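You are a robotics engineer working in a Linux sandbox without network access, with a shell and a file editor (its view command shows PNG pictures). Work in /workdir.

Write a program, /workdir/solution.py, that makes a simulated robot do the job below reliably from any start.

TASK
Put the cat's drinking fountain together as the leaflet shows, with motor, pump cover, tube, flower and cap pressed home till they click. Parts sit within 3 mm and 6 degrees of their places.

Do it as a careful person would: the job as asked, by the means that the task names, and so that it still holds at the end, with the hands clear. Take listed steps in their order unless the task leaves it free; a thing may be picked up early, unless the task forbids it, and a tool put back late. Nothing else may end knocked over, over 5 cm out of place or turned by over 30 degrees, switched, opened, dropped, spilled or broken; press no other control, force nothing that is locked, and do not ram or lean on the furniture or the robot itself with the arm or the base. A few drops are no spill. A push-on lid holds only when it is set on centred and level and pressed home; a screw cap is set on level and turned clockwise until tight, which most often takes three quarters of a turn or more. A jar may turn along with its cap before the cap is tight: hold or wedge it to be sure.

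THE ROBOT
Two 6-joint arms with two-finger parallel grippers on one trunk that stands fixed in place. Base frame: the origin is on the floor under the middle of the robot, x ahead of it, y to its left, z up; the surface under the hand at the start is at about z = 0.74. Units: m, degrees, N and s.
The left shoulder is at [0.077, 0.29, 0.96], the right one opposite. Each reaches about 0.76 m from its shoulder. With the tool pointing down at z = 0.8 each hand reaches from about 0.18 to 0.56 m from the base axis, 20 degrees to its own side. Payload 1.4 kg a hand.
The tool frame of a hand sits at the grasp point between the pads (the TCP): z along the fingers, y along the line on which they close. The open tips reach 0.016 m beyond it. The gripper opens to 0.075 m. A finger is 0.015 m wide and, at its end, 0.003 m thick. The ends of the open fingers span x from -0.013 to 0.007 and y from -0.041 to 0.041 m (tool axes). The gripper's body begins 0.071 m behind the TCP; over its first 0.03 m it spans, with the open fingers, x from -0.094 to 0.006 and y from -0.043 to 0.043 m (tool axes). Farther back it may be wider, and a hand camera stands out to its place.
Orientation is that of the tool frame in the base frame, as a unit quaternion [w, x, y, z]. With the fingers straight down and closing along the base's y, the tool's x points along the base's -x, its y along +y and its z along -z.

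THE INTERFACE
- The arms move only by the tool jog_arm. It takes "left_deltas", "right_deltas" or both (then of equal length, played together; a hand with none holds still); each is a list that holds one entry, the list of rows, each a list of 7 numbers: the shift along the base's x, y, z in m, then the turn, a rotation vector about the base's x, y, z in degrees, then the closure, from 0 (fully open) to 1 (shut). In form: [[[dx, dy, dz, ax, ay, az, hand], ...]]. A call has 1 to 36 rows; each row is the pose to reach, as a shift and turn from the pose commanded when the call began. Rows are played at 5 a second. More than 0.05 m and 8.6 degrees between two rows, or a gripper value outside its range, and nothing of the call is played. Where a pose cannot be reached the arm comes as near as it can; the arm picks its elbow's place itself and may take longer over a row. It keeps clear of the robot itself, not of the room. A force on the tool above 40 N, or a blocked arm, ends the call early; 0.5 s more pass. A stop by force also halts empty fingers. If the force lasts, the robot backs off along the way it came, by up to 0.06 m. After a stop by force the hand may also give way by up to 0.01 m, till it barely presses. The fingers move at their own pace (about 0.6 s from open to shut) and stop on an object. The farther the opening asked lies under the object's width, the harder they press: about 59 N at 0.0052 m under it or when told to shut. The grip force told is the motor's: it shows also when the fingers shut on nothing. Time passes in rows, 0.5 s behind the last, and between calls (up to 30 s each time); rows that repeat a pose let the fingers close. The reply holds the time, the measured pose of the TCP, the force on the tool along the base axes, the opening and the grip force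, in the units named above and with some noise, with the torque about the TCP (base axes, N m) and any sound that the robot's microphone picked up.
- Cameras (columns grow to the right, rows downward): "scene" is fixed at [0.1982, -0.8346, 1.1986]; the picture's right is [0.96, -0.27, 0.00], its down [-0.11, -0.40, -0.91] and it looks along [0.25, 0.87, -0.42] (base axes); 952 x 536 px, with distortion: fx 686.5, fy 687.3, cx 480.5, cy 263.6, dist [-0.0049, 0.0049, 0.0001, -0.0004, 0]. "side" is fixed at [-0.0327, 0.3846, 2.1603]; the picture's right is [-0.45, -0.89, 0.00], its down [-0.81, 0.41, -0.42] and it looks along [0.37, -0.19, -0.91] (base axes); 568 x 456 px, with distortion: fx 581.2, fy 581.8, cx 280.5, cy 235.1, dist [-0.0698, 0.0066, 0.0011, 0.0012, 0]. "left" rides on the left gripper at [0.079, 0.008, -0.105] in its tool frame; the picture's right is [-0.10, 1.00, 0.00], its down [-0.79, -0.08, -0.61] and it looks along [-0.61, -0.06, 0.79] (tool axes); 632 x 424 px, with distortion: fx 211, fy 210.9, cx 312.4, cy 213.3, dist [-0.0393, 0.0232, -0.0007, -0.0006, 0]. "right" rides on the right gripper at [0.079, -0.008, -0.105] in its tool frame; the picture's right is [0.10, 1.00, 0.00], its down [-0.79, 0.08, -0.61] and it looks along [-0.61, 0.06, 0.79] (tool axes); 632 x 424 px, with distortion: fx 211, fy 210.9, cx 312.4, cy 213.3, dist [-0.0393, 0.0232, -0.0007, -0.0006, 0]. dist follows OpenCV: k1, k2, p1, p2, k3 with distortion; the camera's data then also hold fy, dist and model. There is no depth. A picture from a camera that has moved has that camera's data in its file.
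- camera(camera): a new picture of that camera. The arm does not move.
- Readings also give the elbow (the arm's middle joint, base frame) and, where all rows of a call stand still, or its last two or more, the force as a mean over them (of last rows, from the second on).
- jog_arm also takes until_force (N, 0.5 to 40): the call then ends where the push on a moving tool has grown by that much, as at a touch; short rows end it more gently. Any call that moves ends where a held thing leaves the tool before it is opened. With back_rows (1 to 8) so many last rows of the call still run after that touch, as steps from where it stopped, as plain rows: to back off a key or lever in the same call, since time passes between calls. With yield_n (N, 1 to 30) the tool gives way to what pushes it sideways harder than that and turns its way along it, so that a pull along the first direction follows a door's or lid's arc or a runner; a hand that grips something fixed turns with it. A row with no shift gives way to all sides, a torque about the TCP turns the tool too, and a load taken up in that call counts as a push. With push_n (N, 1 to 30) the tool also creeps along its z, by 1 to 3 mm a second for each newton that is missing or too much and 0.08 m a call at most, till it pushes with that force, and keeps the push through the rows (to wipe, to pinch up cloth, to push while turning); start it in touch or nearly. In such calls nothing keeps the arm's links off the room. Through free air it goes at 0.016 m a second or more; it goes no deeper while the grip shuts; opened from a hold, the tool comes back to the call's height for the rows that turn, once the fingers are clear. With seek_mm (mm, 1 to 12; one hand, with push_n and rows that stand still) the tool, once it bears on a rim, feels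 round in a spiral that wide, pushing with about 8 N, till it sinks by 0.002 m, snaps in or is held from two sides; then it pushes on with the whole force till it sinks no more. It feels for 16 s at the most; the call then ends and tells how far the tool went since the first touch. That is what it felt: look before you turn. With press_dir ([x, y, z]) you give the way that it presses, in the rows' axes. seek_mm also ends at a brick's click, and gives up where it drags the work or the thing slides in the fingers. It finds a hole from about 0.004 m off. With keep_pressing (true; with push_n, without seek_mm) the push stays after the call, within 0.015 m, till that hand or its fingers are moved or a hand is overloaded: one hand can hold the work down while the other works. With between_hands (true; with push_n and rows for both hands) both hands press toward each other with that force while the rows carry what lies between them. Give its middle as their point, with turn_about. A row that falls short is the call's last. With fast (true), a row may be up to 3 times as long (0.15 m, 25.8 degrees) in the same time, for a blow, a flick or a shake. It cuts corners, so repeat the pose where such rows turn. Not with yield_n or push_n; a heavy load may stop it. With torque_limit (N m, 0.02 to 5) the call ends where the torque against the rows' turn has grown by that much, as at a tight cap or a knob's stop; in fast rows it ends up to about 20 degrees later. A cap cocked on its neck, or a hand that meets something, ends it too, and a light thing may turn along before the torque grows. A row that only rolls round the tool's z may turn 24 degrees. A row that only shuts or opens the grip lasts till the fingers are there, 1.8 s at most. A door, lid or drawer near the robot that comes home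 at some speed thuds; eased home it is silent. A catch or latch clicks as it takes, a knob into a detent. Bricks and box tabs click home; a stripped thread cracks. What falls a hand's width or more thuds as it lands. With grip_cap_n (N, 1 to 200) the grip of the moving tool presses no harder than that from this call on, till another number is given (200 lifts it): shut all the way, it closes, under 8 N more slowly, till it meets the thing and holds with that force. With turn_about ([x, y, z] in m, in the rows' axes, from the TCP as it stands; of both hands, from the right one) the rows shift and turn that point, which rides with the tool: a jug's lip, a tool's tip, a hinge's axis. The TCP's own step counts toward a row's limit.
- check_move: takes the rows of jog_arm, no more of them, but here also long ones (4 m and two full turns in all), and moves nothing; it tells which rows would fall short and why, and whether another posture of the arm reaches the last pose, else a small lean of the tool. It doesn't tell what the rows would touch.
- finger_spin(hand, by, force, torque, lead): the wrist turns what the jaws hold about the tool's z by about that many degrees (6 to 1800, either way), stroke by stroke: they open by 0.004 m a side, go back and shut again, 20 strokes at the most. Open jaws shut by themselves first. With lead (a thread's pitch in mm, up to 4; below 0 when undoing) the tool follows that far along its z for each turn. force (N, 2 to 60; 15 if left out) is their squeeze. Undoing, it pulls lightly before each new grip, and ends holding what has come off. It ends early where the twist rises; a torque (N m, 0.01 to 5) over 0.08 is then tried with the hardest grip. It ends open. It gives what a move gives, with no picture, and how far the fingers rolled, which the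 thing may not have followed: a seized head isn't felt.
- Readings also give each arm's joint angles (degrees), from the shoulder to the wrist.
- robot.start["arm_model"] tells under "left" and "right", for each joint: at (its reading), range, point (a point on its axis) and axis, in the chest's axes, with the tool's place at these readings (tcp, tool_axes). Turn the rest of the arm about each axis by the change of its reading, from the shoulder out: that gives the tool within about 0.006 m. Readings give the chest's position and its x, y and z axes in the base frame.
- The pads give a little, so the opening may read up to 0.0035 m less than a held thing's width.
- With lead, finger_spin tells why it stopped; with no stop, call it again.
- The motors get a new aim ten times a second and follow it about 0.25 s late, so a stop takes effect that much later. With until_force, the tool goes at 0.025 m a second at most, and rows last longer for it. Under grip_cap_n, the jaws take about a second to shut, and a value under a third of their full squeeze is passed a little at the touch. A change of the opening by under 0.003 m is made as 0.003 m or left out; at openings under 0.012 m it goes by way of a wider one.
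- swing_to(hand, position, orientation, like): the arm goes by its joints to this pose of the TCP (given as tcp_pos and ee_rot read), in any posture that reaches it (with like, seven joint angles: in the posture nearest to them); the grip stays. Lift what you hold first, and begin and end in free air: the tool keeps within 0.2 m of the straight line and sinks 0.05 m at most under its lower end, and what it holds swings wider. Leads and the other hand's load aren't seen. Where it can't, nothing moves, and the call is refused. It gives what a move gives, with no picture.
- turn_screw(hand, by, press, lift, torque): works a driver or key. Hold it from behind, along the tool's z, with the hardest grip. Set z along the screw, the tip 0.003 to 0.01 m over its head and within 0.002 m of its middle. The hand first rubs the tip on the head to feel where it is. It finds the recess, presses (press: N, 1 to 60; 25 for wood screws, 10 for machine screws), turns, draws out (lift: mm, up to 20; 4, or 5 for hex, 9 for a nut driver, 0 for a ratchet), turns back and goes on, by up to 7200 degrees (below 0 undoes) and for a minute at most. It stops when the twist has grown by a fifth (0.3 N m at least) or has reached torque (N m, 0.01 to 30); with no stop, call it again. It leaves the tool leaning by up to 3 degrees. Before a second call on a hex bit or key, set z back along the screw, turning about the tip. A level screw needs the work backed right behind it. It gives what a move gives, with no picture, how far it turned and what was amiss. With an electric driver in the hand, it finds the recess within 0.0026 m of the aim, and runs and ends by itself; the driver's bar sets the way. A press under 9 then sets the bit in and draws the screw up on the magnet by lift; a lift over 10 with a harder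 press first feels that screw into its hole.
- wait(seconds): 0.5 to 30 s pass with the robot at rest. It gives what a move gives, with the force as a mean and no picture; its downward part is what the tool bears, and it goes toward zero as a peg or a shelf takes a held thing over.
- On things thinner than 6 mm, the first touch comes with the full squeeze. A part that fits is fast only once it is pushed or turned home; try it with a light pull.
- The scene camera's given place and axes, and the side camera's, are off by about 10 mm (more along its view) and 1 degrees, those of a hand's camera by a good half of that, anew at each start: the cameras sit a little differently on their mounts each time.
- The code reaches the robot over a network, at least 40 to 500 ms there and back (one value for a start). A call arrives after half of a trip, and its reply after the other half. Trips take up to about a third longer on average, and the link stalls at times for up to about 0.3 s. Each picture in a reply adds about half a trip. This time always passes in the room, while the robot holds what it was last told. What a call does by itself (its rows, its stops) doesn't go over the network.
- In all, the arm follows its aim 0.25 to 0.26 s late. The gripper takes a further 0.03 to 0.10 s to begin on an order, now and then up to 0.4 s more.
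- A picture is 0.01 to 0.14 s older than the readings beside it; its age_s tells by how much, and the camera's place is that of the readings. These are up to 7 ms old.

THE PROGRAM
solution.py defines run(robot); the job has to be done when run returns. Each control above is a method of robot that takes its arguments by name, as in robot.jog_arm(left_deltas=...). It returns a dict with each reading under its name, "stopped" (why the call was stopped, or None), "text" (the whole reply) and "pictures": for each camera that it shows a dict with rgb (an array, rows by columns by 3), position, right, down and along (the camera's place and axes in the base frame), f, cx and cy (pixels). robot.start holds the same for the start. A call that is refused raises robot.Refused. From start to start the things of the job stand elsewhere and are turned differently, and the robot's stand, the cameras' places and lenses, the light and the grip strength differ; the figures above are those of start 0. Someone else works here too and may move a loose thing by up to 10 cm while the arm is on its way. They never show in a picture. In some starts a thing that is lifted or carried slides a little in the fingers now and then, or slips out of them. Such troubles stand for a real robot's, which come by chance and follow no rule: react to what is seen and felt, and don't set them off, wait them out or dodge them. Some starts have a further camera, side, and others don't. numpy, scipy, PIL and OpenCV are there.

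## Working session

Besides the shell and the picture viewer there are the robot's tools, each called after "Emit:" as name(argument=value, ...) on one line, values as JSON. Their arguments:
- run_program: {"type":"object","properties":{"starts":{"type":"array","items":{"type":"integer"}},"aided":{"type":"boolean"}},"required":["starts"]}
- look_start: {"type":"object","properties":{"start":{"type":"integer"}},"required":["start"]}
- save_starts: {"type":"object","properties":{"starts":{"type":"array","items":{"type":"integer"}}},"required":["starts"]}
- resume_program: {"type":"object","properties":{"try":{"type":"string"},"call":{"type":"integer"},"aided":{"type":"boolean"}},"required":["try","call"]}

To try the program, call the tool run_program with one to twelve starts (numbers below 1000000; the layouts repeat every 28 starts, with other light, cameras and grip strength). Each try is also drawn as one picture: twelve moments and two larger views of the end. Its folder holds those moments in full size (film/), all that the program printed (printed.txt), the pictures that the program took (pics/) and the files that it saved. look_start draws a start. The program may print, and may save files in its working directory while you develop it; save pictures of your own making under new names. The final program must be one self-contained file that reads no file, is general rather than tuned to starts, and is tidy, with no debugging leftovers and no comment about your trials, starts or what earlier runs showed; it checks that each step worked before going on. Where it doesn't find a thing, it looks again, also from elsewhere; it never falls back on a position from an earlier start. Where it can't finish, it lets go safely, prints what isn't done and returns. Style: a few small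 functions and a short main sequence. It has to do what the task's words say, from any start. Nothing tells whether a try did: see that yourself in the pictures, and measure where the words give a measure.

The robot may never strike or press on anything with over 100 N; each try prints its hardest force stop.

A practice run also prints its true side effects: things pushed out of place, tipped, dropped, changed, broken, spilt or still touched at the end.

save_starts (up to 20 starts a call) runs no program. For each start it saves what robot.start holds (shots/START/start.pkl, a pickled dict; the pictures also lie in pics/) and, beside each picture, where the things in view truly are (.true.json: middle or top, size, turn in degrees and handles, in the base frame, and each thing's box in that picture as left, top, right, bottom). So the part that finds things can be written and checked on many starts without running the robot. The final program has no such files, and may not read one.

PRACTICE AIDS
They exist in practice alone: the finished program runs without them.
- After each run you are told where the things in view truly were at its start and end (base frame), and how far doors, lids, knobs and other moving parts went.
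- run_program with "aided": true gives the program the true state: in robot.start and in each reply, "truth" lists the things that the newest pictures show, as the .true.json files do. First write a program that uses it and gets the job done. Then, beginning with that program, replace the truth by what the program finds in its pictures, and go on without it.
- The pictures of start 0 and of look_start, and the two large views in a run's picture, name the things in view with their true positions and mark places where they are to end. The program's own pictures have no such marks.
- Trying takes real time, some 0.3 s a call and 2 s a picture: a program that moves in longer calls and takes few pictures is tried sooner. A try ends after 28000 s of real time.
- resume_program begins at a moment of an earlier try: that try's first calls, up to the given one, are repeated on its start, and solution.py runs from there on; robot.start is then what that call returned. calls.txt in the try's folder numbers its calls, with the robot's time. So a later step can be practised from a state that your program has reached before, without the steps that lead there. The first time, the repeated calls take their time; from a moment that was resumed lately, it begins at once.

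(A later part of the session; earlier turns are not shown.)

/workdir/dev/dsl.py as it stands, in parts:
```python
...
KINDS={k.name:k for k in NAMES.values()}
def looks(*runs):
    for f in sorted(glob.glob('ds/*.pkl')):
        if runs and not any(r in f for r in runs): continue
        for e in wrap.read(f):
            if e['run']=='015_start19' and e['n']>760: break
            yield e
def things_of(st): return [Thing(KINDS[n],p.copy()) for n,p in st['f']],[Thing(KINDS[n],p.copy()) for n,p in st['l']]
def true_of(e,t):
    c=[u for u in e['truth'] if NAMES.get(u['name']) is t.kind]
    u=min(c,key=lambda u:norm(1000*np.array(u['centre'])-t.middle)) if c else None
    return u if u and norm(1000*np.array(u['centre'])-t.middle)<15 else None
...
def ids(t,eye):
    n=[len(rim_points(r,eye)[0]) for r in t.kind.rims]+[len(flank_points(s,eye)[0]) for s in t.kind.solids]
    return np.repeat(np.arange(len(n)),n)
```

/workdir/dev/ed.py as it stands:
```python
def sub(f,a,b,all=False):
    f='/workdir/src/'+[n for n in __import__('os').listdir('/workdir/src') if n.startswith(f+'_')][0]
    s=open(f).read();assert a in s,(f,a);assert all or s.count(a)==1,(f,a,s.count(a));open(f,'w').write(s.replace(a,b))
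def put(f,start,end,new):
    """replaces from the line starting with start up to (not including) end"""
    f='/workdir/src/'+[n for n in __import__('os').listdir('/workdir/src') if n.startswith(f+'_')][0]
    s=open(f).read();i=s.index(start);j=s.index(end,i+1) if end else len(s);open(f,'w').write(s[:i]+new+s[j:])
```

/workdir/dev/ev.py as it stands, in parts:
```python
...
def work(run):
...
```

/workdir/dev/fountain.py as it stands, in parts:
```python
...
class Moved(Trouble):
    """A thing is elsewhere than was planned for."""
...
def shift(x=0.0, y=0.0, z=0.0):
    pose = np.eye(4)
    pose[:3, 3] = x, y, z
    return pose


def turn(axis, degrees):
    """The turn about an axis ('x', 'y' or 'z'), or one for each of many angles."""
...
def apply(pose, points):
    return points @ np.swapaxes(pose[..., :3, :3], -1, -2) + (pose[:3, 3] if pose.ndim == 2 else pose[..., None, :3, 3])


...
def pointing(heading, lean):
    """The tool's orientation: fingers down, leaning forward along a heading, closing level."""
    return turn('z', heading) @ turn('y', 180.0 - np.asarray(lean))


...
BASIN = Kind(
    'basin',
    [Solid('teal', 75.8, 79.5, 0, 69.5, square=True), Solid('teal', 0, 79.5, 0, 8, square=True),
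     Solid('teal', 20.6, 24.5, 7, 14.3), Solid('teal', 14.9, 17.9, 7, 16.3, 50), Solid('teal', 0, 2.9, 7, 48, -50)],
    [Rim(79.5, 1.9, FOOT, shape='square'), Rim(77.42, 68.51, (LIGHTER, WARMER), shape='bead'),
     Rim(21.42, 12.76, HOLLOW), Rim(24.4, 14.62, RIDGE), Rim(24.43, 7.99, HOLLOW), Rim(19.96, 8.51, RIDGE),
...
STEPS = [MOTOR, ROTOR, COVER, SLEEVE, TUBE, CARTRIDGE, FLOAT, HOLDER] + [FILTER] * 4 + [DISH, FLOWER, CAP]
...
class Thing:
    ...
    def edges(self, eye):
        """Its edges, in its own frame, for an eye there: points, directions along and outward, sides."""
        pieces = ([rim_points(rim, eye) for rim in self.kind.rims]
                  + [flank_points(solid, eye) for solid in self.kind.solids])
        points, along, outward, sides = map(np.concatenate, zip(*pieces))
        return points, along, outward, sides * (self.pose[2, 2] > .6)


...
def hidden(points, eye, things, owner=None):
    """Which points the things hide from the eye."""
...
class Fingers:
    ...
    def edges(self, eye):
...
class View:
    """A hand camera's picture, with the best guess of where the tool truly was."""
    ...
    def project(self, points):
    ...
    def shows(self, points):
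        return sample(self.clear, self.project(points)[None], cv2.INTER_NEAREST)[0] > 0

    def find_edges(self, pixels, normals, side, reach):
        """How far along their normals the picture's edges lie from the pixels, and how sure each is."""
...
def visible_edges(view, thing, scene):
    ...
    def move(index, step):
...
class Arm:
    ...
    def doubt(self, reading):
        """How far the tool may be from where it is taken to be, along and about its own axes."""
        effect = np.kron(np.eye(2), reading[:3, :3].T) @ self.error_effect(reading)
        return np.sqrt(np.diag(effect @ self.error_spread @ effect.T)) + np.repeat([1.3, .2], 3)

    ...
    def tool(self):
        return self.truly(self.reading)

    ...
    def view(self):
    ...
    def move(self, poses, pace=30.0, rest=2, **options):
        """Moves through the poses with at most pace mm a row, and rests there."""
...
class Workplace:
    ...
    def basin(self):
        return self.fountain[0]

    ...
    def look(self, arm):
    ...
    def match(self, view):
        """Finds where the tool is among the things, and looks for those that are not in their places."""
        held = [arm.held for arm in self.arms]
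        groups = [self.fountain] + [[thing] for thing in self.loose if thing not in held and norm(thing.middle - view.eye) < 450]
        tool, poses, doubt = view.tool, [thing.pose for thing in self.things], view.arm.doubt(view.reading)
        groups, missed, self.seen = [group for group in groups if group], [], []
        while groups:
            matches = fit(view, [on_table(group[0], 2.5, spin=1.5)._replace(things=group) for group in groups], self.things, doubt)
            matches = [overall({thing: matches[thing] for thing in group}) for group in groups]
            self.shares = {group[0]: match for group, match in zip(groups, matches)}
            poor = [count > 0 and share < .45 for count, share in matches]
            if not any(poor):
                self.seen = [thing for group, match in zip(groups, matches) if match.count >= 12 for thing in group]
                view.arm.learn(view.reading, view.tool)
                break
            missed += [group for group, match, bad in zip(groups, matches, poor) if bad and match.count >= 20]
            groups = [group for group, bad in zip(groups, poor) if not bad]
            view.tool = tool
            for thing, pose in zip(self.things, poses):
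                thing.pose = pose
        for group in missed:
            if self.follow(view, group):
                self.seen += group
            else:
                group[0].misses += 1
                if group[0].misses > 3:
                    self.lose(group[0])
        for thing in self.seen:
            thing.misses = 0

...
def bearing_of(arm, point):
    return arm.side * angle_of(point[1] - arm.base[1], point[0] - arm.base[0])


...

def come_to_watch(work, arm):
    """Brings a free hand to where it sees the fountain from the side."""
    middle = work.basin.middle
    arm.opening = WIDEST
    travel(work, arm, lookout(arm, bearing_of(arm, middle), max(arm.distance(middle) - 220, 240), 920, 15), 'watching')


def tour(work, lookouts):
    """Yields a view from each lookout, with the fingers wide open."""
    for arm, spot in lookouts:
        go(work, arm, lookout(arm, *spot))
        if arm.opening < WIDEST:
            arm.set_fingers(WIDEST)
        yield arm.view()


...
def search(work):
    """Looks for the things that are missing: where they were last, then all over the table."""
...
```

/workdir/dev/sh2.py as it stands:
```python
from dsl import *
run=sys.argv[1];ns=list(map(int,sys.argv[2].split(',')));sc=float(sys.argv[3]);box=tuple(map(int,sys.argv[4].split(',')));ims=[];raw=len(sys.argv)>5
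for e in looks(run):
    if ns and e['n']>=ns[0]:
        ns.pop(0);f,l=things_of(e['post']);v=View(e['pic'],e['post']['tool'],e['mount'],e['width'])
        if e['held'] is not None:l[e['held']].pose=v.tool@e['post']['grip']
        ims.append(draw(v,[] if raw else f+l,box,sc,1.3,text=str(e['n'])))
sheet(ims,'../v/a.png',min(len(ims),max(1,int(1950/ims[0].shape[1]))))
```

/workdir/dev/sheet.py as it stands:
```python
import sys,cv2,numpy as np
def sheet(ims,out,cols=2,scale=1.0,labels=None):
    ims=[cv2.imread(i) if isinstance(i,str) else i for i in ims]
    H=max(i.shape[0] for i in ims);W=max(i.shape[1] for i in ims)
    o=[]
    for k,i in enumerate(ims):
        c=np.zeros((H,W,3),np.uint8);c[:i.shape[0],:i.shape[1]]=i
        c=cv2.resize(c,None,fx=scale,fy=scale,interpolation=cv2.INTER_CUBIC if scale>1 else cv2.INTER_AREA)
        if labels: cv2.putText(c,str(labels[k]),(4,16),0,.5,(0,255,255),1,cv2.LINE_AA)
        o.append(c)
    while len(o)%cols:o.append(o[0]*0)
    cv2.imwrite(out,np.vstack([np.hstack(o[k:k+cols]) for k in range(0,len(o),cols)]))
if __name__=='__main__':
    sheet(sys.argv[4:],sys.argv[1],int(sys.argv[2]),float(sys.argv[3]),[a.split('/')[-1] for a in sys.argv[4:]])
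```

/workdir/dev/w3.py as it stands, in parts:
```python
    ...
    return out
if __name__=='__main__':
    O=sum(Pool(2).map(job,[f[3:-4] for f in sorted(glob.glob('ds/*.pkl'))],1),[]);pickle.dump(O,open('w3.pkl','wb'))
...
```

```bash
cd /workdir/dev; python - <<'E'
from ed import *
put('j','def come_to_watch','def tour','''def come_to_watch(work, arm):
    """Brings a free hand to where it sees the fountain from above and aside, and leaves it there."""
    middle = work.basin.middle
    facing = shift(*middle[:2]) @ turn('z', arm.side * bearing_of(arm, middle))
    arm.opening = WIDEST
    go(work, arm, facing @ shift(-60, 165 * arm.side, 985) @ pointing(0, 15))
    arm.move([], rest=4)
    for _ in range(2):
        work.look(arm)
    if norm(work.basin.middle - middle) > 15:
        raise Moved('the basin has been moved')
    arm.post = 'watching'


''')
sub('h',"view.arm.doubt(view.reading)\n","view.arm.doubt(view.reading)\n        doubt *= view.arm.post != 'watching'\n")
E
./q 019_start12 288 322 140
```

```text
#288 @r [-0.4 1.2 -2.6 0.1 0.1 0.1] h0.67 e[-0.9 1.3 -0.] f13.2/13 t0.1/0 basi 305/70
#289 r steer [400.9 -5.1 805.1] L[1.6 0.4 3.6] F -2.3 w 26.8 e[-0.6 0.3 1.] f17.1/18 t1.2/1
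#290 r steer [403.4 -2.5 805.6] L[2. 0.4 1.6] F -0.5 w 26.8 e[-0.4 0.6 1.5] f17.6/19 t0.6/1
#291 r steer [404.1 -2. 804.] L[1.7 -0.2 1.3] F -0.1 w 26.8 e[-0.2 -0.1 2.2] f16.0/18 t0.4/0
#292 r steer [403.4 -2. 803.8] L[2.1 -0.7 1.2] F -0.9 w 26.8 e[-0.5 -0.1 1.4] f15.8/17 t0.4/0
#293 r steer [403.9 -2.9 803.7] L[2. -0.3 1.2] F -0.6 w 26.8 e[-1. -0.2 1.5] f15.7/17 t0.4/0
#294 @r [-0.6 -0.7 2. -0.3 -0.1 0.] h0.99 e[-0.1 0.2 -0.4] f17.4/17 t0.5/0 basi 308/71
#295 r steer [404.8 -2. 805.3] L[1.5 -1.1 -0.4] F -0.1 w 26.8 e[1.3 -0.2 -0.] f17.1/17 t0.0/1
#296 r steer [406.1 -3.8 804.7] L[-0.3 -0.2 -1.3] F 3.2 w 26.8 e[0. 1.5 0.6] f16.5/17 t0.2/0
#297 r steer [404.8 -2.3 804.8] L[-0.8 -0.7 -2.3] F 3.3 w 26.8 e[1.3 0. 0.5] f16.5/17 t0.3/0
#298 r steer [404.7 -2.5 804.5] L[-1.1 -1. -3.] F 5.7 w 26.8 e[1.3 0.2 0.8] f16.2/17 t0.4/1
#299 r steer [405.8 -3.5 804.6] L[-2.6 -0.4 -3.9] F 5.3 w 26.8 e[0.4 1.2 0.7] f16.4/17 t0.2/0
#300 @r [0.3 0.3 0.7 -0.3 -0.3 0.1] h0.92 e[-0.1 0.8 -0.1] f17.1/17 t0.2/0 basi 307/76
#301 r steer [404.9 -2.4 804.4] L[-3.5 -0.9 -4.7] F 8.6 w 26.8 e[1. 0. 0.7] f16.3/17 t0.3/1
#302 r steer [405. -2.9 804.2] L[-4.5 -1.1 -5.4] F 9.4 w 26.8 e[0.8 0.4 0.9] f16.0/17 t0.4/1
#303 r steer [405.4 -3.6 804.2] L[-5.9 -0.4 -6.] F 7.6 w 26.8 e[0.5 1.2 0.9] f16.1/17 t0.3/0
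#304 r steer [404.2 -2.5 803.9] L[-6. -1. -6.4] F 11.1 w 26.8 e[1.7 -0.1 1.3] f15.7/17 t0.5/1
#305 r steer [405. -2.9 804.1] L[-7. -1. -6.8] F 10.1 w 26.8 e[1.1 0.6 1.1] f15.9/17 t0.2/0
#306 @r [0.9 -0.1 1.1 -0. -0.3 -0.1] h0.98 e[-0.1 0.8 -0.1] f17.1/17 t0.2/0 basi 318/72
#307 r steer [404.7 -2.3 804.9] L[-8. -1.6 -8.2] F 12.2 w 26.8 e[0.9 -0.1 0.2] f16.8/17 t0.4/0
#308 r steer [404.6 -2.6 804.3] L[-8.9 -1.9 -9.2] F 15.4 w 26.8 e[0.9 0.2 0.7] f16.2/17 t0.5/1
#308 TROUBLE Trouble the right hand met something
#308 LET_GO right
#309 r let_go [404.5 -2.6 804.3] L[-8.8 -1.9 -9.2] F 14.5 w 26.8 e[1. 0.2 0.7] f16.2/17 t0.5/1
#310 r travel [304.4 -304.9 833.1] L[1.6 -0.4 0.8] F -0.6 w 26.8 e[-1.3 6.6 -0.9] f44.9/43 t2.8/3
#311 r steer [314.2 -303.7 808.6] L[0.6 -0.1 -0.3] F -0.1 w 26.8 e[-1.9 5.3 -0.4] f20.3/20 t0.8/1
#311 SINK right -5 4
#312 r sink [315.2 -303.3 801.7] L[-0.3 -0.5 -0.5] F 0.4 w 26.8 e[-1.9 4.9 -0.5] f13.4/13 t0.8/1
#313 r sink [314.6 -303. 794.7] L[0.3 -0.8 -0.5] F 0.7 w 26.8 e[-1.2 5.6 0.5] f6.4/6 t0.8/1
#314 r sink [314.8 -303. 788.7] L[0.1 -0.8 -0.2] F 0.7 w 26.8 e[-1.4 5.6 0.5] f0.4/0 t0.8/1
#315 r sink [314.6 -302.7 787.7] L[0.3 -1.1 -1.9] F 9.5 w 26.8 e[-1.1 5.3 0.5] f-0.5/0 t0.8/1
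#316 r unload [315.3 -303. 790.3] L[-0.4 -0.8 -0.2] F -1.7 w 26.8 e[-1.9 5.6 -0.1] f2.1/2 t0.8/1
#316 LOSE cartridge [316. -304. 761.] true off [2. 6. 2.]
#316 RELEASE right 42.8
#317 r set_fingers [316.2 -303.2 790.8] L[-1.3 -0.6 -0.7] F -0.7 w 42.8 e[-2.8 6.7 -2.6] f2.5/0 t0.9/0
#318 r release [314.7 -303.6 812.4] L[0.1 -0.2 -0.3] F -1.1 w 42.8 
#319 r travel [320.6 -304.6 939.1] L[-0.5 0.3 0.7] F -0.4 w 42.8 
#320 r set_fingers [320.6 -304.7 939.5] L[0. 0.1 -0.4] F -0.7 w 74.8 
#321 @r [0.6 1.8 -0.2 0.8 -0.2 0.] basi 658/76 filt 145/66
#322 r travel [313. -357.4 940.8] L[0.4 -0.6 -1.2] F -0.1 w 74.8 
```

```bash
cd /workdir/dev; ./q 019_start12 272 288 120; ./q 019_start12 333 372 140
```

```text
#272 @r [-0.1 -0.2 -0.6 -0.5 -0.2 -0.] h0.98 e[0.1 0.4 -0.5] f18.6/18 t0.4/1 basi 308/73
#273 r steer [403.4 -1.3 807.9] L[0.7 0.2 1.4] F -0.9 w 26.8 e[0.4 1.2 -0.6] f19.7/19 t0.4/1
#274 @r [0. 0.4 -0. -0.3 -0.2 0.] h1.00 e[0.4 0.7 -0.6] f19.6/19 t0.4/1 basi 310/77
#274 SINK right 8 10
#275 r sink [403.1 -0.7 804.4] L[1. 0. -1.] F 0.1 w 26.8 e[0.7 0.5 0.8] f16.2/16 t0.4/1
#276 r sink [403. -0.7 802.1] L[1.1 0. -2.8] F 4.5 w 26.8 e[-0.2 0.5 1.1] f13.9/15 t0.4/1
#277 r sink [403.5 -1.1 800.] L[0.6 0.4 -3.7] F 6.7 w 26.8 e[0.3 0.9 1.2] f11.8/13 t0.4/1
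#278 r sink [404.1 -1.4 798.8] L[0. 0.7 -5.] F 8.7 w 26.8 e[-0.3 1.2 1.4] f10.6/12 t0.4/1
#279 r sink [403.4 -1. 798.] L[0.7 0.3 -6.6] F 12.0 w 26.8 e[0.4 0.9 2.3] f9.7/12 t0.3/1
#280 r unload [403.2 -0.6 799.4] L[0.9 -0.1 -2.6] F 5.0 w 26.8 e[0.6 0.4 0.8] f11.2/12 t0.4/1
#281 r unload [403.3 -0.5 799.7] L[0.8 -0.2 -0.6] F 1.8 w 26.8 e[0.4 0.3 0.5] f11.5/12 t0.5/1
#282 @r [0.2 -0.2 0.8 -0.3 -0.1 -0.] h1.00 e[0.2 0.6 -0.5] f12.5/12 t0.3/1 basi 301/73
#283 r enter [403.9 -0.6 801.2] L[0.4 -0.3 2.7] F -4.6 w 26.8 e[-0.2 0.5 -1.2] f13.2/12 t0.3/1
#284 r steer [405. -2. 802.1] L[-0.5 -0.9 4.] F -5.1 w 26.8 e[-1.3 1.9 -2.1] f14.1/12 t0.4/1
#285 r steer [404.7 -2. 802.7] L[-1.1 -1.5 4.7] F -5.7 w 26.8 e[-0.9 2. -2.7] f14.7/13 t0.3/1
#286 r steer [404.2 -2. 802.8] L[-1.3 -2. 5.3] F -6.9 w 26.8 e[-0.4 1.9 -1.8] f14.8/13 t0.4/1
#287 r steer [404.1 -2.4 803.8] L[-1.3 -2.2 4.9] F -6.3 w 26.8 e[-1.3 2.3 -2.8] f15.8/13 t0.4/0
#288 @r [-0.4 1.2 -2.6 0.1 0.1 0.1] h0.67 e[-0.9 1.3 -0.] f13.2/13 t0.1/0 basi 305/70
#333 r pick [313.1 -298.9 807.1] L[-0. -0.1 2.1] F -1.8 w 26.8 e[-3. 2.8 -0.7] f19.6/19 t0.3/0
#334 follow basin [392.3 48.8 774.9] -> [392. 48.6 774.9] True true off [5. -0.6 0.1]
#334 @r [-0.1 -0.3 -0.2 0.2 -0.3 -0.] h0.61 e[-3.1 3.1 0.6] f18.2/19 t0.7/0 
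#334 INSERT right [50. 0. 8.]
#334 ENTER right [50. -0. 8.]
#335 r travel [403.1 -3. 879.6] L[-0.8 -0.2 0.5] F -0.7 w 26.8 e[-0.9 -1.3 -0.1] f90.9/90 t1.0/1
#336 @r [0. -2.2 -1.9 -0.4 -0.1 0.] h0.79 e[0.1 -0.1 1.8] f89.0/90 t1.1/1 basi 457/77
#337 r steer [403.3 -4.2 871.6] L[0.2 -0. -1.] F -0.2 w 26.8 e[0.2 -0.6 1.] f82.9/84 t0.5/0
#338 @r [0.5 -0.6 -0.1 -0.1 -0.1 0.] h0.83 e[-0.3 0.2 1.] f82.9/84 t0.4/0 basi 450/77
#339 r steer [403. -4.4 807.9] L[0.3 0.7 -1.3] F 0.3 w 26.8 e[0.4 -0.2 1.5] f19.4/21 t0.4/0
#340 r steer [402.2 -4.5 805.3] L[1.2 1.4 1.1] F -0.5 w 26.8 e[-0.8 -0.2 1.1] f16.8/18 t0.5/0
#341 r steer [403.4 -3.4 807.7] L[1. 1.1 1.1] F -1.1 w 26.8 e[-0.1 -0.3 1.7] f19.2/20 t0.5/0
#342 @r [-0. 0.3 0.8 -0.5 -0.2 0.] h1.00 e[0.3 -0.3 1.] f19.9/21 t0.8/0 basi 312/75
#342 SINK right 8 10
#343 r sink [403.7 -2.8 804.6] L[0.7 0.8 -0.9] F 0.7 w 26.8 e[-0. -0.6 0.9] f16.0/17 t0.9/0
#344 r sink [403.4 -2.7 802.3] L[1. 0.7 -2.6] F 4.9 w 26.8 e[0.3 -0.6 1.2] f13.7/15 t0.8/0
#345 r sink [403.4 -2.8 801.] L[1. 0.8 -4.2] F 7.0 w 26.8 e[0.3 0.5 1.5] f12.4/14 t0.8/0
#346 r sink [403.3 -2.9 798.8] L[1.1 0.8 -4.5] F 7.4 w 26.8 e[0.4 0.4 1.7] f10.2/12 t0.9/0
#347 r sink [403.3 -3. 798.3] L[1.1 1. -6.5] F 10.1 w 26.8 e[0.4 0.5 2.2] f9.7/12 t0.9/0
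#348 r unload [403.8 -3.1 799.1] L[0.6 1.1 -2.7] F 4.0 w 26.8 e[-0.1 0.7 1.4] f10.5/12 t0.9/0
#349 @r [0.1 -0.1 1.4 -0.2 -0.1 0.] h1.00 e[-0.1 0.9 -0.5] f12.2/12 t0.9/0 basi 308/71
#349 RELEASE right 38
#350 r set_fingers [403.2 -3.3 799.3] L[1.2 1.1 -1.6] F 1.0 w 37.8 e[0.5 0.8 0.6] f11.1/12 t1.0/0
#351 r release [403.9 -3. 818.] L[0.5 0.9 1.7] F -0.8 w 37.8 
#352 @r [-0.1 0. -2.1 -0.2 -0. -0.1] basi 446/66
#352 seated tube off [-0.1 0.4 -0.2] ([0.794, 0.87], 0, 10.0) -79.0 check 37/0.92 3.1 [0.3 1.3 3.7 0.9 0.3 -0.] due 0
#352 NEXT_MOVE cartridge[403.4 0.3 772.2] None
#352 plan right lean 10 r 455 joints [42. 48. 77. 48. 80. -56.] to [50. 0. 8.] True
#352 PICK right cartridge[403.4 0.3 772.2] [-1.9 0. 48.8]
#353 r travel [404.5 -2.8 846.7] L[-0. 1.5 0.8] F -0.3 w 37.8 
#354 r set_fingers [404.5 -2.8 846.5] L[0. 0. 0.2] F -0.0 w 43.8 
#355 @r [-0.3 0.3 0.2 -0.1 -0.1 -0.] basi 548/74 filt 41/54 hold 286/64
#356 r steer [403.9 -1.3 826.9] L[0.2 -1.3 -1.7] F 0.5 w 43.8 
#357 @r [0. 0.3 0.5 -0.1 -0.1 0.1] basi 506/69 filt 22/55 hold 215/70
#358 r steer [403.5 -2.5 800.2] L[0.6 -1.1 -1.9] F 1.2 w 43.8 
#359 @r [-0.3 0.3 0.1 -0.2 -0.1 0.] basi 378/66
#360 r set_fingers [403.8 -2.1 800.1] L[-0. -1.2 -1.6] F 0.8 w 26.8 
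#361 r pick [402.8 -2. 817.9] L[1. -1.3 0.6] F -1.0 w 26.8 e[0.2 -2.5 -1.1] f28.8/29 t1.5/0
#362 @r [0.5 -0.9 -1.9 0.4 0.6 0.] h0.67 e[-0.4 -0.4 1.4] f26.5/29 t1.8/0 basi 315/77
#362 INSERT right [50. 0. 8.]
#362 ENTER right [50. 0. 8.]
#363 r travel [403.7 -2.2 879.6] L[0.4 -1. -0.1] F -0.8 w 26.8 e[0.1 -0.8 1.8] f90.0/93 t0.8/1
#364 @r [0.3 -0.8 -0.6 0.6 0.1 -0.1] h0.82 e[-1. -0.2 2.3] f89.6/93 t1.1/1 basi 450/75 filt 72/67
#365 r steer [403.2 -4.5 870.7] L[-0.1 1.5 0.8] F -0.6 w 26.8 e[-1.3 0.3 1.7] f81.3/84 t0.9/0
#366 r steer [403. -2.1 872.8] L[-0.1 0.7 -0.6] F -1.1 w 26.8 e[-0.9 0.4 2.5] f83.4/87 t0.2/0
#367 @r [-0.6 0.6 0.1 0.5 0.1 0.] h0.75 e[-0.1 -0.4 2.3] f83.7/87 t0.5/0 basi 458/75
#368 r steer [402.8 -3.3 870.9] L[0.5 0.8 -0.1] F -0.1 w 26.8 e[-1.4 0.3 2.3] f81.7/84 t0.2/1
#369 @r [-0.6 0.5 -0.2 0.2 0.2 0.1] h0.82 e[-0.6 -0.4 2.5] f81.6/84 t0.2/1 basi 457/77
#370 r steer [403.6 -3.1 810.3] L[0.1 0.6 -1.7] F 0.3 w 26.8 e[-0.2 -1.2 3.] f21.1/24 t0.1/1
#371 r steer [403.5 -3.6 809.3] L[-0.2 1. -2.2] F 0.2 w 26.8 e[-0. -0.6 2.9] f20.2/23 t0.1/1
#372 @r [0.4 0. 1.8 -0. 0.2 0.1] h1.00 e[-0. -0.2 1.7] f21.4/23 t1.1/1 basi 325/78
```

```bash
cd /workdir/dev; cat > ff2.py <<'E'
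import re,glob,collections
from lab import *
K={k.home:k for k in STEPS}
res=collections.defaultdict(list)
for f in sorted(glob.glob('../runs/01[2-9]*/trace.txt')):
    kind=None;cur=None
    for l in open(f):
        m=re.search(r'PICK \w+ ([a-z ]+)\[',l)
        if m:kind=[k for k in STEPS+[BASIN] if k.name==m[1]][0];cur=None
        if re.search(r'(ENTER|INSERT)',l):cur=[];res[kind.name].append((f[8:-10].replace('_start','s'),cur))
        if re.search(r'(RELEASE|LET_GO|PUT_DOWN)',l):cur=None
        m=re.search(r'jog . (sink|press|lower|feel\w*) .* F (\S+) .*foot (\S+)/(\d+)',l)
        if m and cur is not None and not kind.clicks and kind.home+1.2<int(m[4])<min(kind.mouth-1.5,kind.home+12):cur.append('%d:%.0f'%(int(m[4])-kind.home,float(m[2])))
for k,v in res.items():
    print(k,' | '.join(r+' '+' '.join(c[-5:]) for r,c in v if c))
E
python ff2.py
```

```text
Traceback (most recent call last):
  File "/workdir/dev/ff2.py", line 10, in <module>
    if re.search(r'(ENTER|INSERT)',l):cur=[];res[kind.name].append((f[8:-10].replace('_start','s'),cur))
                                                 ^^^^^^^^^
AttributeError: 'NoneType' object has no attribute 'name'
```

```bash
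cd /workdir/dev; sed -i "s/if re.search(r'(ENTER|INSERT)',l)/if kind and re.search(r'(ENTER|INSERT)',l)/" ff2.py; python ff2.py
```

```text
(no output)
```

```bash
cd /workdir/dev; grep -m2 "PICK" ../runs/019_start12/trace.txt ../runs/015_start0/trace.txt;  grep -m2 "sink" ../runs/019_start12/trace.txt; grep -o "jog . [a-z_]*" ../runs/015_start0/trace.txt | sort | uniq -c | sort -n | tail -12
```

```text
../runs/019_start12/trace.txt:#26 PICK  left motor[395.7 184.4 755. ] [-0.5 -0.8 28.5]
../runs/019_start12/trace.txt:#63 PICK  left rotor[447.1 496.9 754.5] [-1.7 -1.  36.8]
../runs/015_start0/trace.txt:#39 PICK  left motor[364.8  48.7 755. ] [-2.8  0.  29. ]
../runs/015_start0/trace.txt:#80 PICK  left rotor[632.2 118.6 754.5] [-3.9  3.9 36.9]
#49    jog l sink [393.   48.4 781. ] lag [-0.1  0.1 -0.9] F 0.0 w 38.8 relerr [ 0.5 -0.2  0. ] foot 14.0/13 tilt 0.3/1
#50    jog l sink [393.2  48.9 778.1] lag [-0.3 -0.4 -1. ] F 0.2 w 38.8 relerr [ 0.3  0.3 -0.1] foot 11.1/11 tilt 0.3/1
     11 jog l pick
     11 jog l release
     24 jog l unload
     30 jog r set_fingers
     31 jog r unload
     36 jog l set_fingers
     42 jog r travel
     45 jog l travel
    103 jog l steer
    103 jog r sink
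    107 jog l sink
    206 jog r steer
```

```bash
cd /workdir/dev; sed -i "s/PICK \\\\w+ (/PICK +\\\\w+ (/" ff2.py; python ff2.py | cut -c1-1100
```

```text
motor 
rotor 012s12 7:1 5:1 3:1 | 012s17 8:1 5:1 3:1 | 015s0 8:0 5:0 3:0 | 015s12 11:0 7:1 4:1 2:1 | 015s19 7:1 2:0 | 015s2 8:1 4:0 1:0 | 015s7 11:0 7:1 4:0 2:1 | 015s9 7:-0 4:0 | 019s1 7:0 3:0 | 019s12 10:1 5:1 2:0 | 019s5 4:0 1:1 1:6 1:8 1:12
pump cover 
sleeve 012s17 9:1 6:0 3:1 2:1 | 015s0 10:1 5:1 2:0 | 015s12 7:0 5:1 2:1 | 015s19 6:1 3:0 | 015s2 8:1 4:1 | 015s7 9:0 5:1 3:1 | 015s9 6:0 2:0 | 019s1 8:0 3:0 | 019s12 8:0 4:0 | 019s5 8:0 5:1 2:1
tube 
cartridge 012s17 6:4 4:4 3:7 2:8 | 015s0 4:7 4:10 3:13 2:13 2:14 | 015s19 6:5 5:6 4:9 3:11 2:12 | 015s2 5:4 3:7 3:8 | 019s1 6:0 3:-0 2:5 2:9 2:11 | 019s12 5:7 4:9 4:12 | 019s12 6:7 4:7 4:10 | 019s12 6:7 4:11 | 019s12 6:7 4:7 4:12 | 019s5 4:-0 2:0
float 
filter holder 012s17 10:4 7:5 6:6 | 015s0 10:-1 3:-1 | 015s19 11:-0 6:-0 2:-1 | 015s2 10:3 8:10 8:-1 2:-1 | 019s1 8:-1 4:-0
filter 015s0 2:1 | 015s0 2:0 | 015s19 2:1 | 015s2 2:0 | 019s1 2:0 | 019s1 2:3 2:6 2:11 | 019s1 2:10 2:1 2:3 2:6 2:11
dish 015s0 11:-2 5:-1 1:-1 | 015s19 3:-1 10:-1 4:-0 11:-1 2:-1 | 015s19 4:4 | 015s2 7:-1 3:-1 1:1 1:2 1:4 | 019s1 9:-1 5:-1 3:-0 1:-1
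flower 
cap 
```

```bash
cd /workdir/dev; cat > sl.py <<'E'
import re,glob,sys,numpy as np
for f in sorted(glob.glob('../runs/%s*/trace.txt'%(sys.argv[1] if sys.argv[1:] else '01[2-9]'))):
    prev=None;out=[];kind=''
    for l in open(f):
        m=re.search(r'PICK +\w+ ([a-z ]+)\[',l)
        if m:kind=m[1];prev=None;base=None
        m=re.search(r'^#(\d+) +look .*held (\S+) relerr \[(.*?)\] foot (\S+)/(\d+) tilt (\S+)/(\d+)',l)
        if m:
            e=np.array(m[3].split(),float)
            if (abs(e[2])>3.5 or abs(float(m[6])-int(m[7]))>4 or float(m[2])<.45) and float(m[4])>-2:out.append('%s#%s h%s e%s t%s/%s'%(kind[:5],m[1],m[2],e.round().astype(int).tolist(),m[6],m[7]))
        if 'left the tool' in l or 'slipped' in l:out.append('SLIP '+kind+l[:6])
    print(f[8:-10],len(out),' | '.join(out[:5]))
E
python sl.py | cut -c1-330
```

```text
012_start12 11 rotor#105 h0.66 e[-3, 2, 4] t1.0/0 | rotor#111 h0.66 e[-2, 2, 4] t0.3/2 | rotor#116 h0.73 e[-3, 2, 4] t0.6/2 | rotor#118 h0.72 e[-3, 2, 4] t0.3/1 | rotor#121 h0.60 e[-3, 2, 4] t0.2/1
012_start17 8 rotor#99 h0.66 e[-3, 2, 4] t1.3/1 | filte#470 h0.96 e[-1, 0, -4] t1.0/1 | filte#472 h0.90 e[-1, -1, -4] t0.5/1 | filte#475 h0.90 e[0, -1, -4] t0.3/1 | filte#478 h0.92 e[0, 0, -4] t0.3/0
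012_start19 3 SLIP motor#37 TR | SLIP motor    ra | SLIP motorfounta
012_start2 0 
015_start0 3 cartr#378 h0.96 e[-1, 4, -4] t2.0/1 | filte#530 h0.86 e[-2, 0, -4] t0.2/1 | dish#745 h0.64 e[-5, -6, -4] t0.1/1
015_start12 5 rotor#127 h0.78 e[-3, 2, 4] t0.8/2 | rotor#129 h0.86 e[-2, 1, 4] t0.2/1 | rotor#142 h0.79 e[-2, 2, 4] t0.4/1 | rotor#144 h0.89 e[-3, 1, 4] t0.3/1 | rotor#147 h0.77 e[-3, 1, 4] t0.1/2
015_start17 1 motor#77 h0.78 e[4, 5, -4] t4.1/1
015_start19 43 rotor#116 h0.72 e[-4, 4, 4] t1.0/3 | rotor#136 h0.75 e[-4, 3, 4] t1.5/3 | rotor#139 h0.78 e[-3, 3, 4] t0.6/3 | dish#829 h0.66 e[0, 3, 6] t1.0/1 | dish#832 h0.70 e[-1, -2, 6] t0.4/1
015_start2 29 cartr#94 h0.85 e[1, -6, -5] t0.7/1 | cartr#413 h0.75 e[2, -5, -4] t2.9/1 | dish#901 h0.69 e[0, -1, 4] t0.4/1 | dish#904 h0.71 e[-1, -1, 5] t0.3/2 | dish#908 h0.70 e[-1, -1, 6] t0.2/2
015_start5 0 
015_start7 0 
015_start9 0 
018_start1 0 
018_start12 0 
018_start4 0 
018_start5 0 
019_start1 1 SLIP filter holder#827  
019_start12 0 
019_start4 17 motor#65 h0.61 e[8, -6, -6] t5.3/1 | motor#101 h0.62 e[5, -7, -7] t5.2/1 | motor#107 h0.41 e[6, -7, -6] t0.1/4 | motor#148 h0.40 e[-1, 0, 0] t0.7/1 | motor#154 h0.65 e[6, -5, -6] t5.8/2
019_start5 3 motor#94 h0.67 e[3, -8, -5] t5.6/1 | motor#100 h0.42 e[4, -7, -4] t0.3/5 | motor#106 h0.48 e[5, -7, -4] t0.4/5
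```

```bash
cd /workdir/dev; ./q 019_start4 25 75 130 | head -70
```

```text
#25 r travel [494.7 -477.2 969.6] L[1.1 1.1 0.4] F -1.0 w 75.1 
#26 @l [-2.4 1.3 0.6 0.1 -0.4 -0.1] basi 278/74
#26 @l [-0.9 0.6 0.2 -0.2 -0.1 -0.1] basi 278/70
#26 @l [0.3 0.5 0.6 0. -0.2 -0.1] basi 422/72
#26 @l [0.2 -0.6 -0.9 -0.1 -0.1 -0.1] basi 573/79 filt 147/64
#26 @l [2. -0. -2.4 -0.3 0.3 0.1] basi 393/71 filt 146/64
#26 @l [0. -1.5 -0. -0. 0.3 0.] 
#26 @r [-3.2 -0.7 0.3 -0.4 -0.9 0.1] basi 315/83
#26 @r [-0.5 -1.5 -0.7 -0.2 -0. 0.] basi 284/86 filt 61/64
#26 @r [0. -1.4 -0.1 -0.2 0. -0.1] basi 421/82
#26 @r [0.6 0.2 0.4 -0. 0.1 -0.] basi 571/80
#26 @r [-0.3 0.9 0.5 -0.1 -0. -0.2] basi 557/88
#26 @r [0.4 1.4 -1. -0. -0.3 0.] 
#26 map 16 [] basin[1. -1.] tridge[1. -0.] float[2. -4.] flower[1. 0.] cover[2. -4.] cap[0. -0.] motor[2. -3.] filter[1. 2.] dish[
#26 SLIDE_BASIN [-110. 20. 0.]
#27 r travel [563.9 -87.6 839.7] L[-2.2 -2.2 1.] F -0.1 w 75.1 
#28 r set_fingers [563.8 -88.1 838.7] L[0.1 0.5 1.] F -0.2 w 30.3 
#29 @r [-0.7 -0. -0.3 -0.5 0.1 -0.1] basi 580/77 cov 7/57
#30 r steer [560.8 -89.5 830.8] L[1.7 0.8 2.1] F -0.5 w 30.3 
#31 @r [-0.5 -0. -0.9 -0.4 0.2 -0.] basi 550/78
#32 r steer [562.8 -89.5 810.6] L[1.2 1.3 -1.9] F 0.8 w 30.3 
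#33 r steer [562.5 -88.9 804.2] L[1.1 1.2 0.6] F -0.3 w 30.3 
#34 @r [0.1 -0.4 -0.5 -0.2 -0.1 0.1] basi 415/84 dish 153/65
#35 r set_fingers [563. -89.8 803.7] L[0.6 1.7 0.7] F 0.1 w 4.8 
#36 r slide_basin [461.9 -70.9 804.7] L[-8. 2.8 -0.5] F -2.5 w 4.8 
#37 r slide_basin [453.3 -69.8 805.3] L[-8.3 2.8 -1.1] F -2.7 w 4.8 
#38 r slide_basin [456.2 -71.7 805.9] L[-6.2 2.9 -1.7] F -3.4 w 4.8 
#39 r set_fingers [449.7 -70.9 805.5] L[0.2 2.1 -1.1] F -0.1 w 24.1 
#40 r slide_basin [449.1 -69.9 840.1] L[0.8 1.1 -0.8] F -1.2 w 24.1 
#41 follow rotor [652.8 159.7 754.5] -> [652.8 159.7 754.5] False true off [1.2 -2.7 -0.5]
#41 @r [-0.8 0.3 -1. -0.2 -0.3 -0.1] basi 514/85
#41 NEXT_MOVE motor[502. 151.4 755.] None
#41 plan left lean 15 r 464 joints [18. 50. 82. 34. 94. 20.] to [0. 0. 8.] True
#41 PICK left motor[502. 151.4 755.] [-2.8 0. 29.]
#42 r travel [302.7 -414.1 968.] L[2.8 1.1 1.2] F -0.0 w 24.1 
#43 l travel [500.4 151.2 849.5] L[-1.3 0.2 -2.7] F 0.3 w 75.1 
#44 l set_fingers [500.4 151.3 849.5] L[0. -0.1 0.] F -0.1 w 55.9 
#45 @l [-1.3 -0.9 0.4 0.2 0.1 0.1] basi 402/82 roto 110/61 filt 143/68
#46 l steer [499.6 152.1 792.3] L[0.1 0.4 1.8] F 1.1 w 55.9 
#47 @l [-0.2 -0.4 0.1 0.2 0.2 -0.] basi 266/86 roto 106/47 hold 740/69
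#48 l steer [500. 153.6 768.8] L[-0. -0.5 2.] F 0.7 w 55.9 
#49 @l [-0.5 -0. -0.1 -0.1 -0.1 -0.] basi 186/82 roto 105/49 filt 141/70 tube 49/45 hold 692/65
#50 l set_fingers [499.3 153.2 768.6] L[0.2 -0.1 2.1] F 1.4 w 38.9 
#51 l pick [498.2 153.3 786.3] L[1.2 -0.2 4.4] F -2.1 w 38.9 e[1. -0.6 -1.] f17.6/17 t0.3/0
#52 @l [0. 0.7 -0.6 -0.1 0.1 -0.] h0.73 e[0.7 -1.5 -0.6] f17.2/17 t0.3/0 basi 255/69 roto 107/58 filt 106/67 tube 76/55 hold 826/6
#52 INSERT left [0. 0. 8.]
#52 ENTER left [0. 0. 8.]
#53 l travel [485.1 12. 826.8] L[0.5 0.1 1.3] F -0.5 w 38.9 e[1.3 -0.7 -1.7] f58.2/57 t0.2/0
#54 @l [1.7 0.7 -0.4 0.2 0.1 -0.1] h0.72 e[-1. 0.3 -1.3] f57.9/57 t0.3/0 basi 474/71 filt 31/52
#55 l steer [482. 14. 848.3] L[1.6 -0.3 2.] F -1.9 w 38.9 e[-0.1 0.9 -1.2] f79.8/79 t0.0/1
#56 l steer [485. 13. 851.6] L[0. 0.5 0.7] F -0.9 w 38.9 e[0.9 0.9 -0.6] f83.1/83 t0.2/1
#57 l steer [482.8 14.6 848.9] L[0.8 -0.3 2.] F -1.1 w 38.9 e[0.2 1.3 -1.9] f80.4/79 t0.4/1
#58 @l [0.1 1.9 -1.7 -0.2 -0.4 0.1] h0.72 e[-0.4 -0.2 -0.2] f78.8/79 t0.3/1 basi 519/80
#59 l steer [482.9 14.3 849.5] L[1.1 -0.6 2.8] F -1.6 w 38.9 e[0.5 0.1 0.5] f81.1/81 t0.6/1
#60 @l [0.1 0.5 -0.1 -0.2 -0.5 0.1] h0.69 e[0.3 -0.2 0.6] f81.1/81 t0.8/1 basi 515/81
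#61 l steer [483.4 13.8 788.3] L[1.1 0.1 0.3] F 0.0 w 38.9 e[-1. -0.3 1.8] f19.9/21 t0.3/1
#62 l steer [482.7 14.4 785.2] L[1.9 0.2 1.] F -0.0 w 38.9 e[-0.3 0.1 0.9] f16.8/18 t0.6/1
#63 l steer [484.4 15.1 785.7] L[0.9 -0.4 1.1] F -0.1 w 38.9 e[-1. -1.6 0.4] f17.3/18 t0.6/1
#64 l steer [483.4 14.2 785.5] L[1. -0. 1.5] F -0.4 w 38.9 e[-0. -0.7 0.6] f17.1/18 t0.5/1
#65 @l [0. -0.4 1.1 0.2 -0.1 0.] h0.61 e[7.6 -6.1 -6.3] f24.1/18 t5.3/1 basi 373/73
#66 l steer [484.6 13.4 781.3] L[7. -3.9 0.8] F 2.7 w 38.9 e[6.3 -5.3 -5.8] f18.5/13 t3.0/2
#67 l steer [485.2 14.3 779.9] L[12.5 -8.7 1.5] F 5.8 w 38.9 e[6.7 -5. -4.4] f17.1/12 t2.3/2
#67 TROUBLE Trouble the left hand met something
#67 LET_GO left
#68 l let_go [485.2 14.3 779.9] L[12.5 -8.7 1.5] F 5.8 w 38.9 e[6.7 -5. -4.4] f17.1/12 t2.3/2
#69 l travel [418.4 215.6 819.8] L[-0.3 1.5 0.2] F -0.8 w 38.9 e[6.9 -4.5 -3.1] f55.9/51 t3.4/6
#70 l steer [405.8 227.8 783.7] L[-0.2 -1.8 -0.1] F 0.1 w 38.9 e[7. -4.8 -3.3] f20.0/16 t0.8/3
#70 SINK left -5 4
#71 l sink [405.1 228. 776.] L[0.5 -2. 0.6] F 0.2 w 38.9 e[6.6 -5. -2.6] f12.3/9 t0.8/3
#72 l sink [403.8 228.4 769.] L[1.8 -2.4 0.6] F 0.3 w 38.9 e[6.9 -4.4 -2.6] f5.3/2 t0.8/3
```

```bash
cd /workdir/dev; cat > w4.py <<'E'
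from dsl import *
from multiprocessing import Pool
import collections
def job(run):
    out=[]
    for k,e in enumerate(looks(run+'.')):
        if e['held'] is None or k%2:continue
        f,l=things_of(e['post']);t=l[e['held']];v=View(e['pic'],e['post']['tool'],e['mount'],e['width']);t.pose=v.tool@e['post']['grip']
        u,b=true_of(e,t),true_of(e,f[0])
        if not u or not b or norm(1000*(np.array(u['centre'])-b['centre'])-(t.middle-f[0].middle))>3 or t.lying or t.kind.square:continue
        eye=apply(inv(t.pose),v.eye);P,A,O,S=t.edges(eye);idn=ids(t,eye);near=(O*(eye-P)).sum(1)>0
        keep=v.shows(apply(t.pose,P));keep[keep]=~hidden(apply(t.pose,P[keep]),v.eye,f+l,t)
        E=visible_edges(v,t,f+l);px=v.project(apply(t.pose,E.points))
        r=[]
        for side in(E.side,0*E.side):
            off,sure=v.find_edges(px,E.normals,side,1.5);r.append(sure*(abs(off)<.8))
        for i,n,a,b in zip(idn[keep],near[keep],*r):out.append((t.kind.name,i,bool(n) and i<len(t.kind.rims),a,b))
    return out
if __name__=='__main__':
    O=sum(Pool(2).map(job,[f[3:-4] for f in sorted(glob.glob('ds/*.pkl'))],1),[]);D=collections.defaultdict(list)
    for o in O:D[o[:3]].append(o[3:])
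    for k in KINDS:
        print(k,' '.join('%d%s:%d %.0f/%.0f'%(i,'n' if n else 'f',len(v),*100*np.mean(v,0)) for (kk,i,n),v in sorted(D.items()) if kk==k and len(v)>30))
E
python w4.py; python sh2.py 019_start4 52,58,65 4 230,130,410,330 raw
```

```text
basin 
motor 0f:166 68/73 0n:1077 57/80 1f:69 84/84 1n:760 26/47 2f:523 75/77 2n:874 75/75 3f:473 69/69 3n:428 91/91 4f:370 67/67
rotor 0f:51 45/55 0n:153 36/85 1n:217 93/93 2f:654 76/82 2n:657 81/84 4f:160 81/81
pump cover 0f:91 73/73 0n:576 83/83 1f:342 68/68 1n:377 39/44 2f:57 55/59 2n:184 76/76 3f:136 59/59 3n:184 43/59 4f:162 85/85 4n:162 94/94 5f:87 74/74 6f:324 68/68
sleeve 0f:128 73/73 0n:727 92/92 1f:610 89/89 1n:495 57/72 2f:688 84/86 2n:554 93/95 3f:438 95/95
tube 0f:114 81/82 0n:333 92/92 1f:210 97/98 1n:333 69/69 2f:128 82/82 2n:115 56/71 3f:150 44/48 3n:141 86/86 5f:942 94/94
cartridge 0f:61 84/84 0n:297 91/91 1f:127 98/98 1n:335 60/72 2f:609 94/94
float 0f:40 78/78 0n:313 98/98 1f:272 90/90 1n:250 63/79 2f:169 98/98 2n:168 98/98
filter holder 
filter 0f:89 72/72 0n:1036 88/88 1f:982 81/81 1n:820 37/53 2f:1098 97/97 2n:923 87/87 3f:56 80/80 4f:102 84/84
dish 
flower 0f:96 97/97 0n:126 91/91
cap 0n:65 77/77 1f:42 100/100 1n:39 28/92
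```

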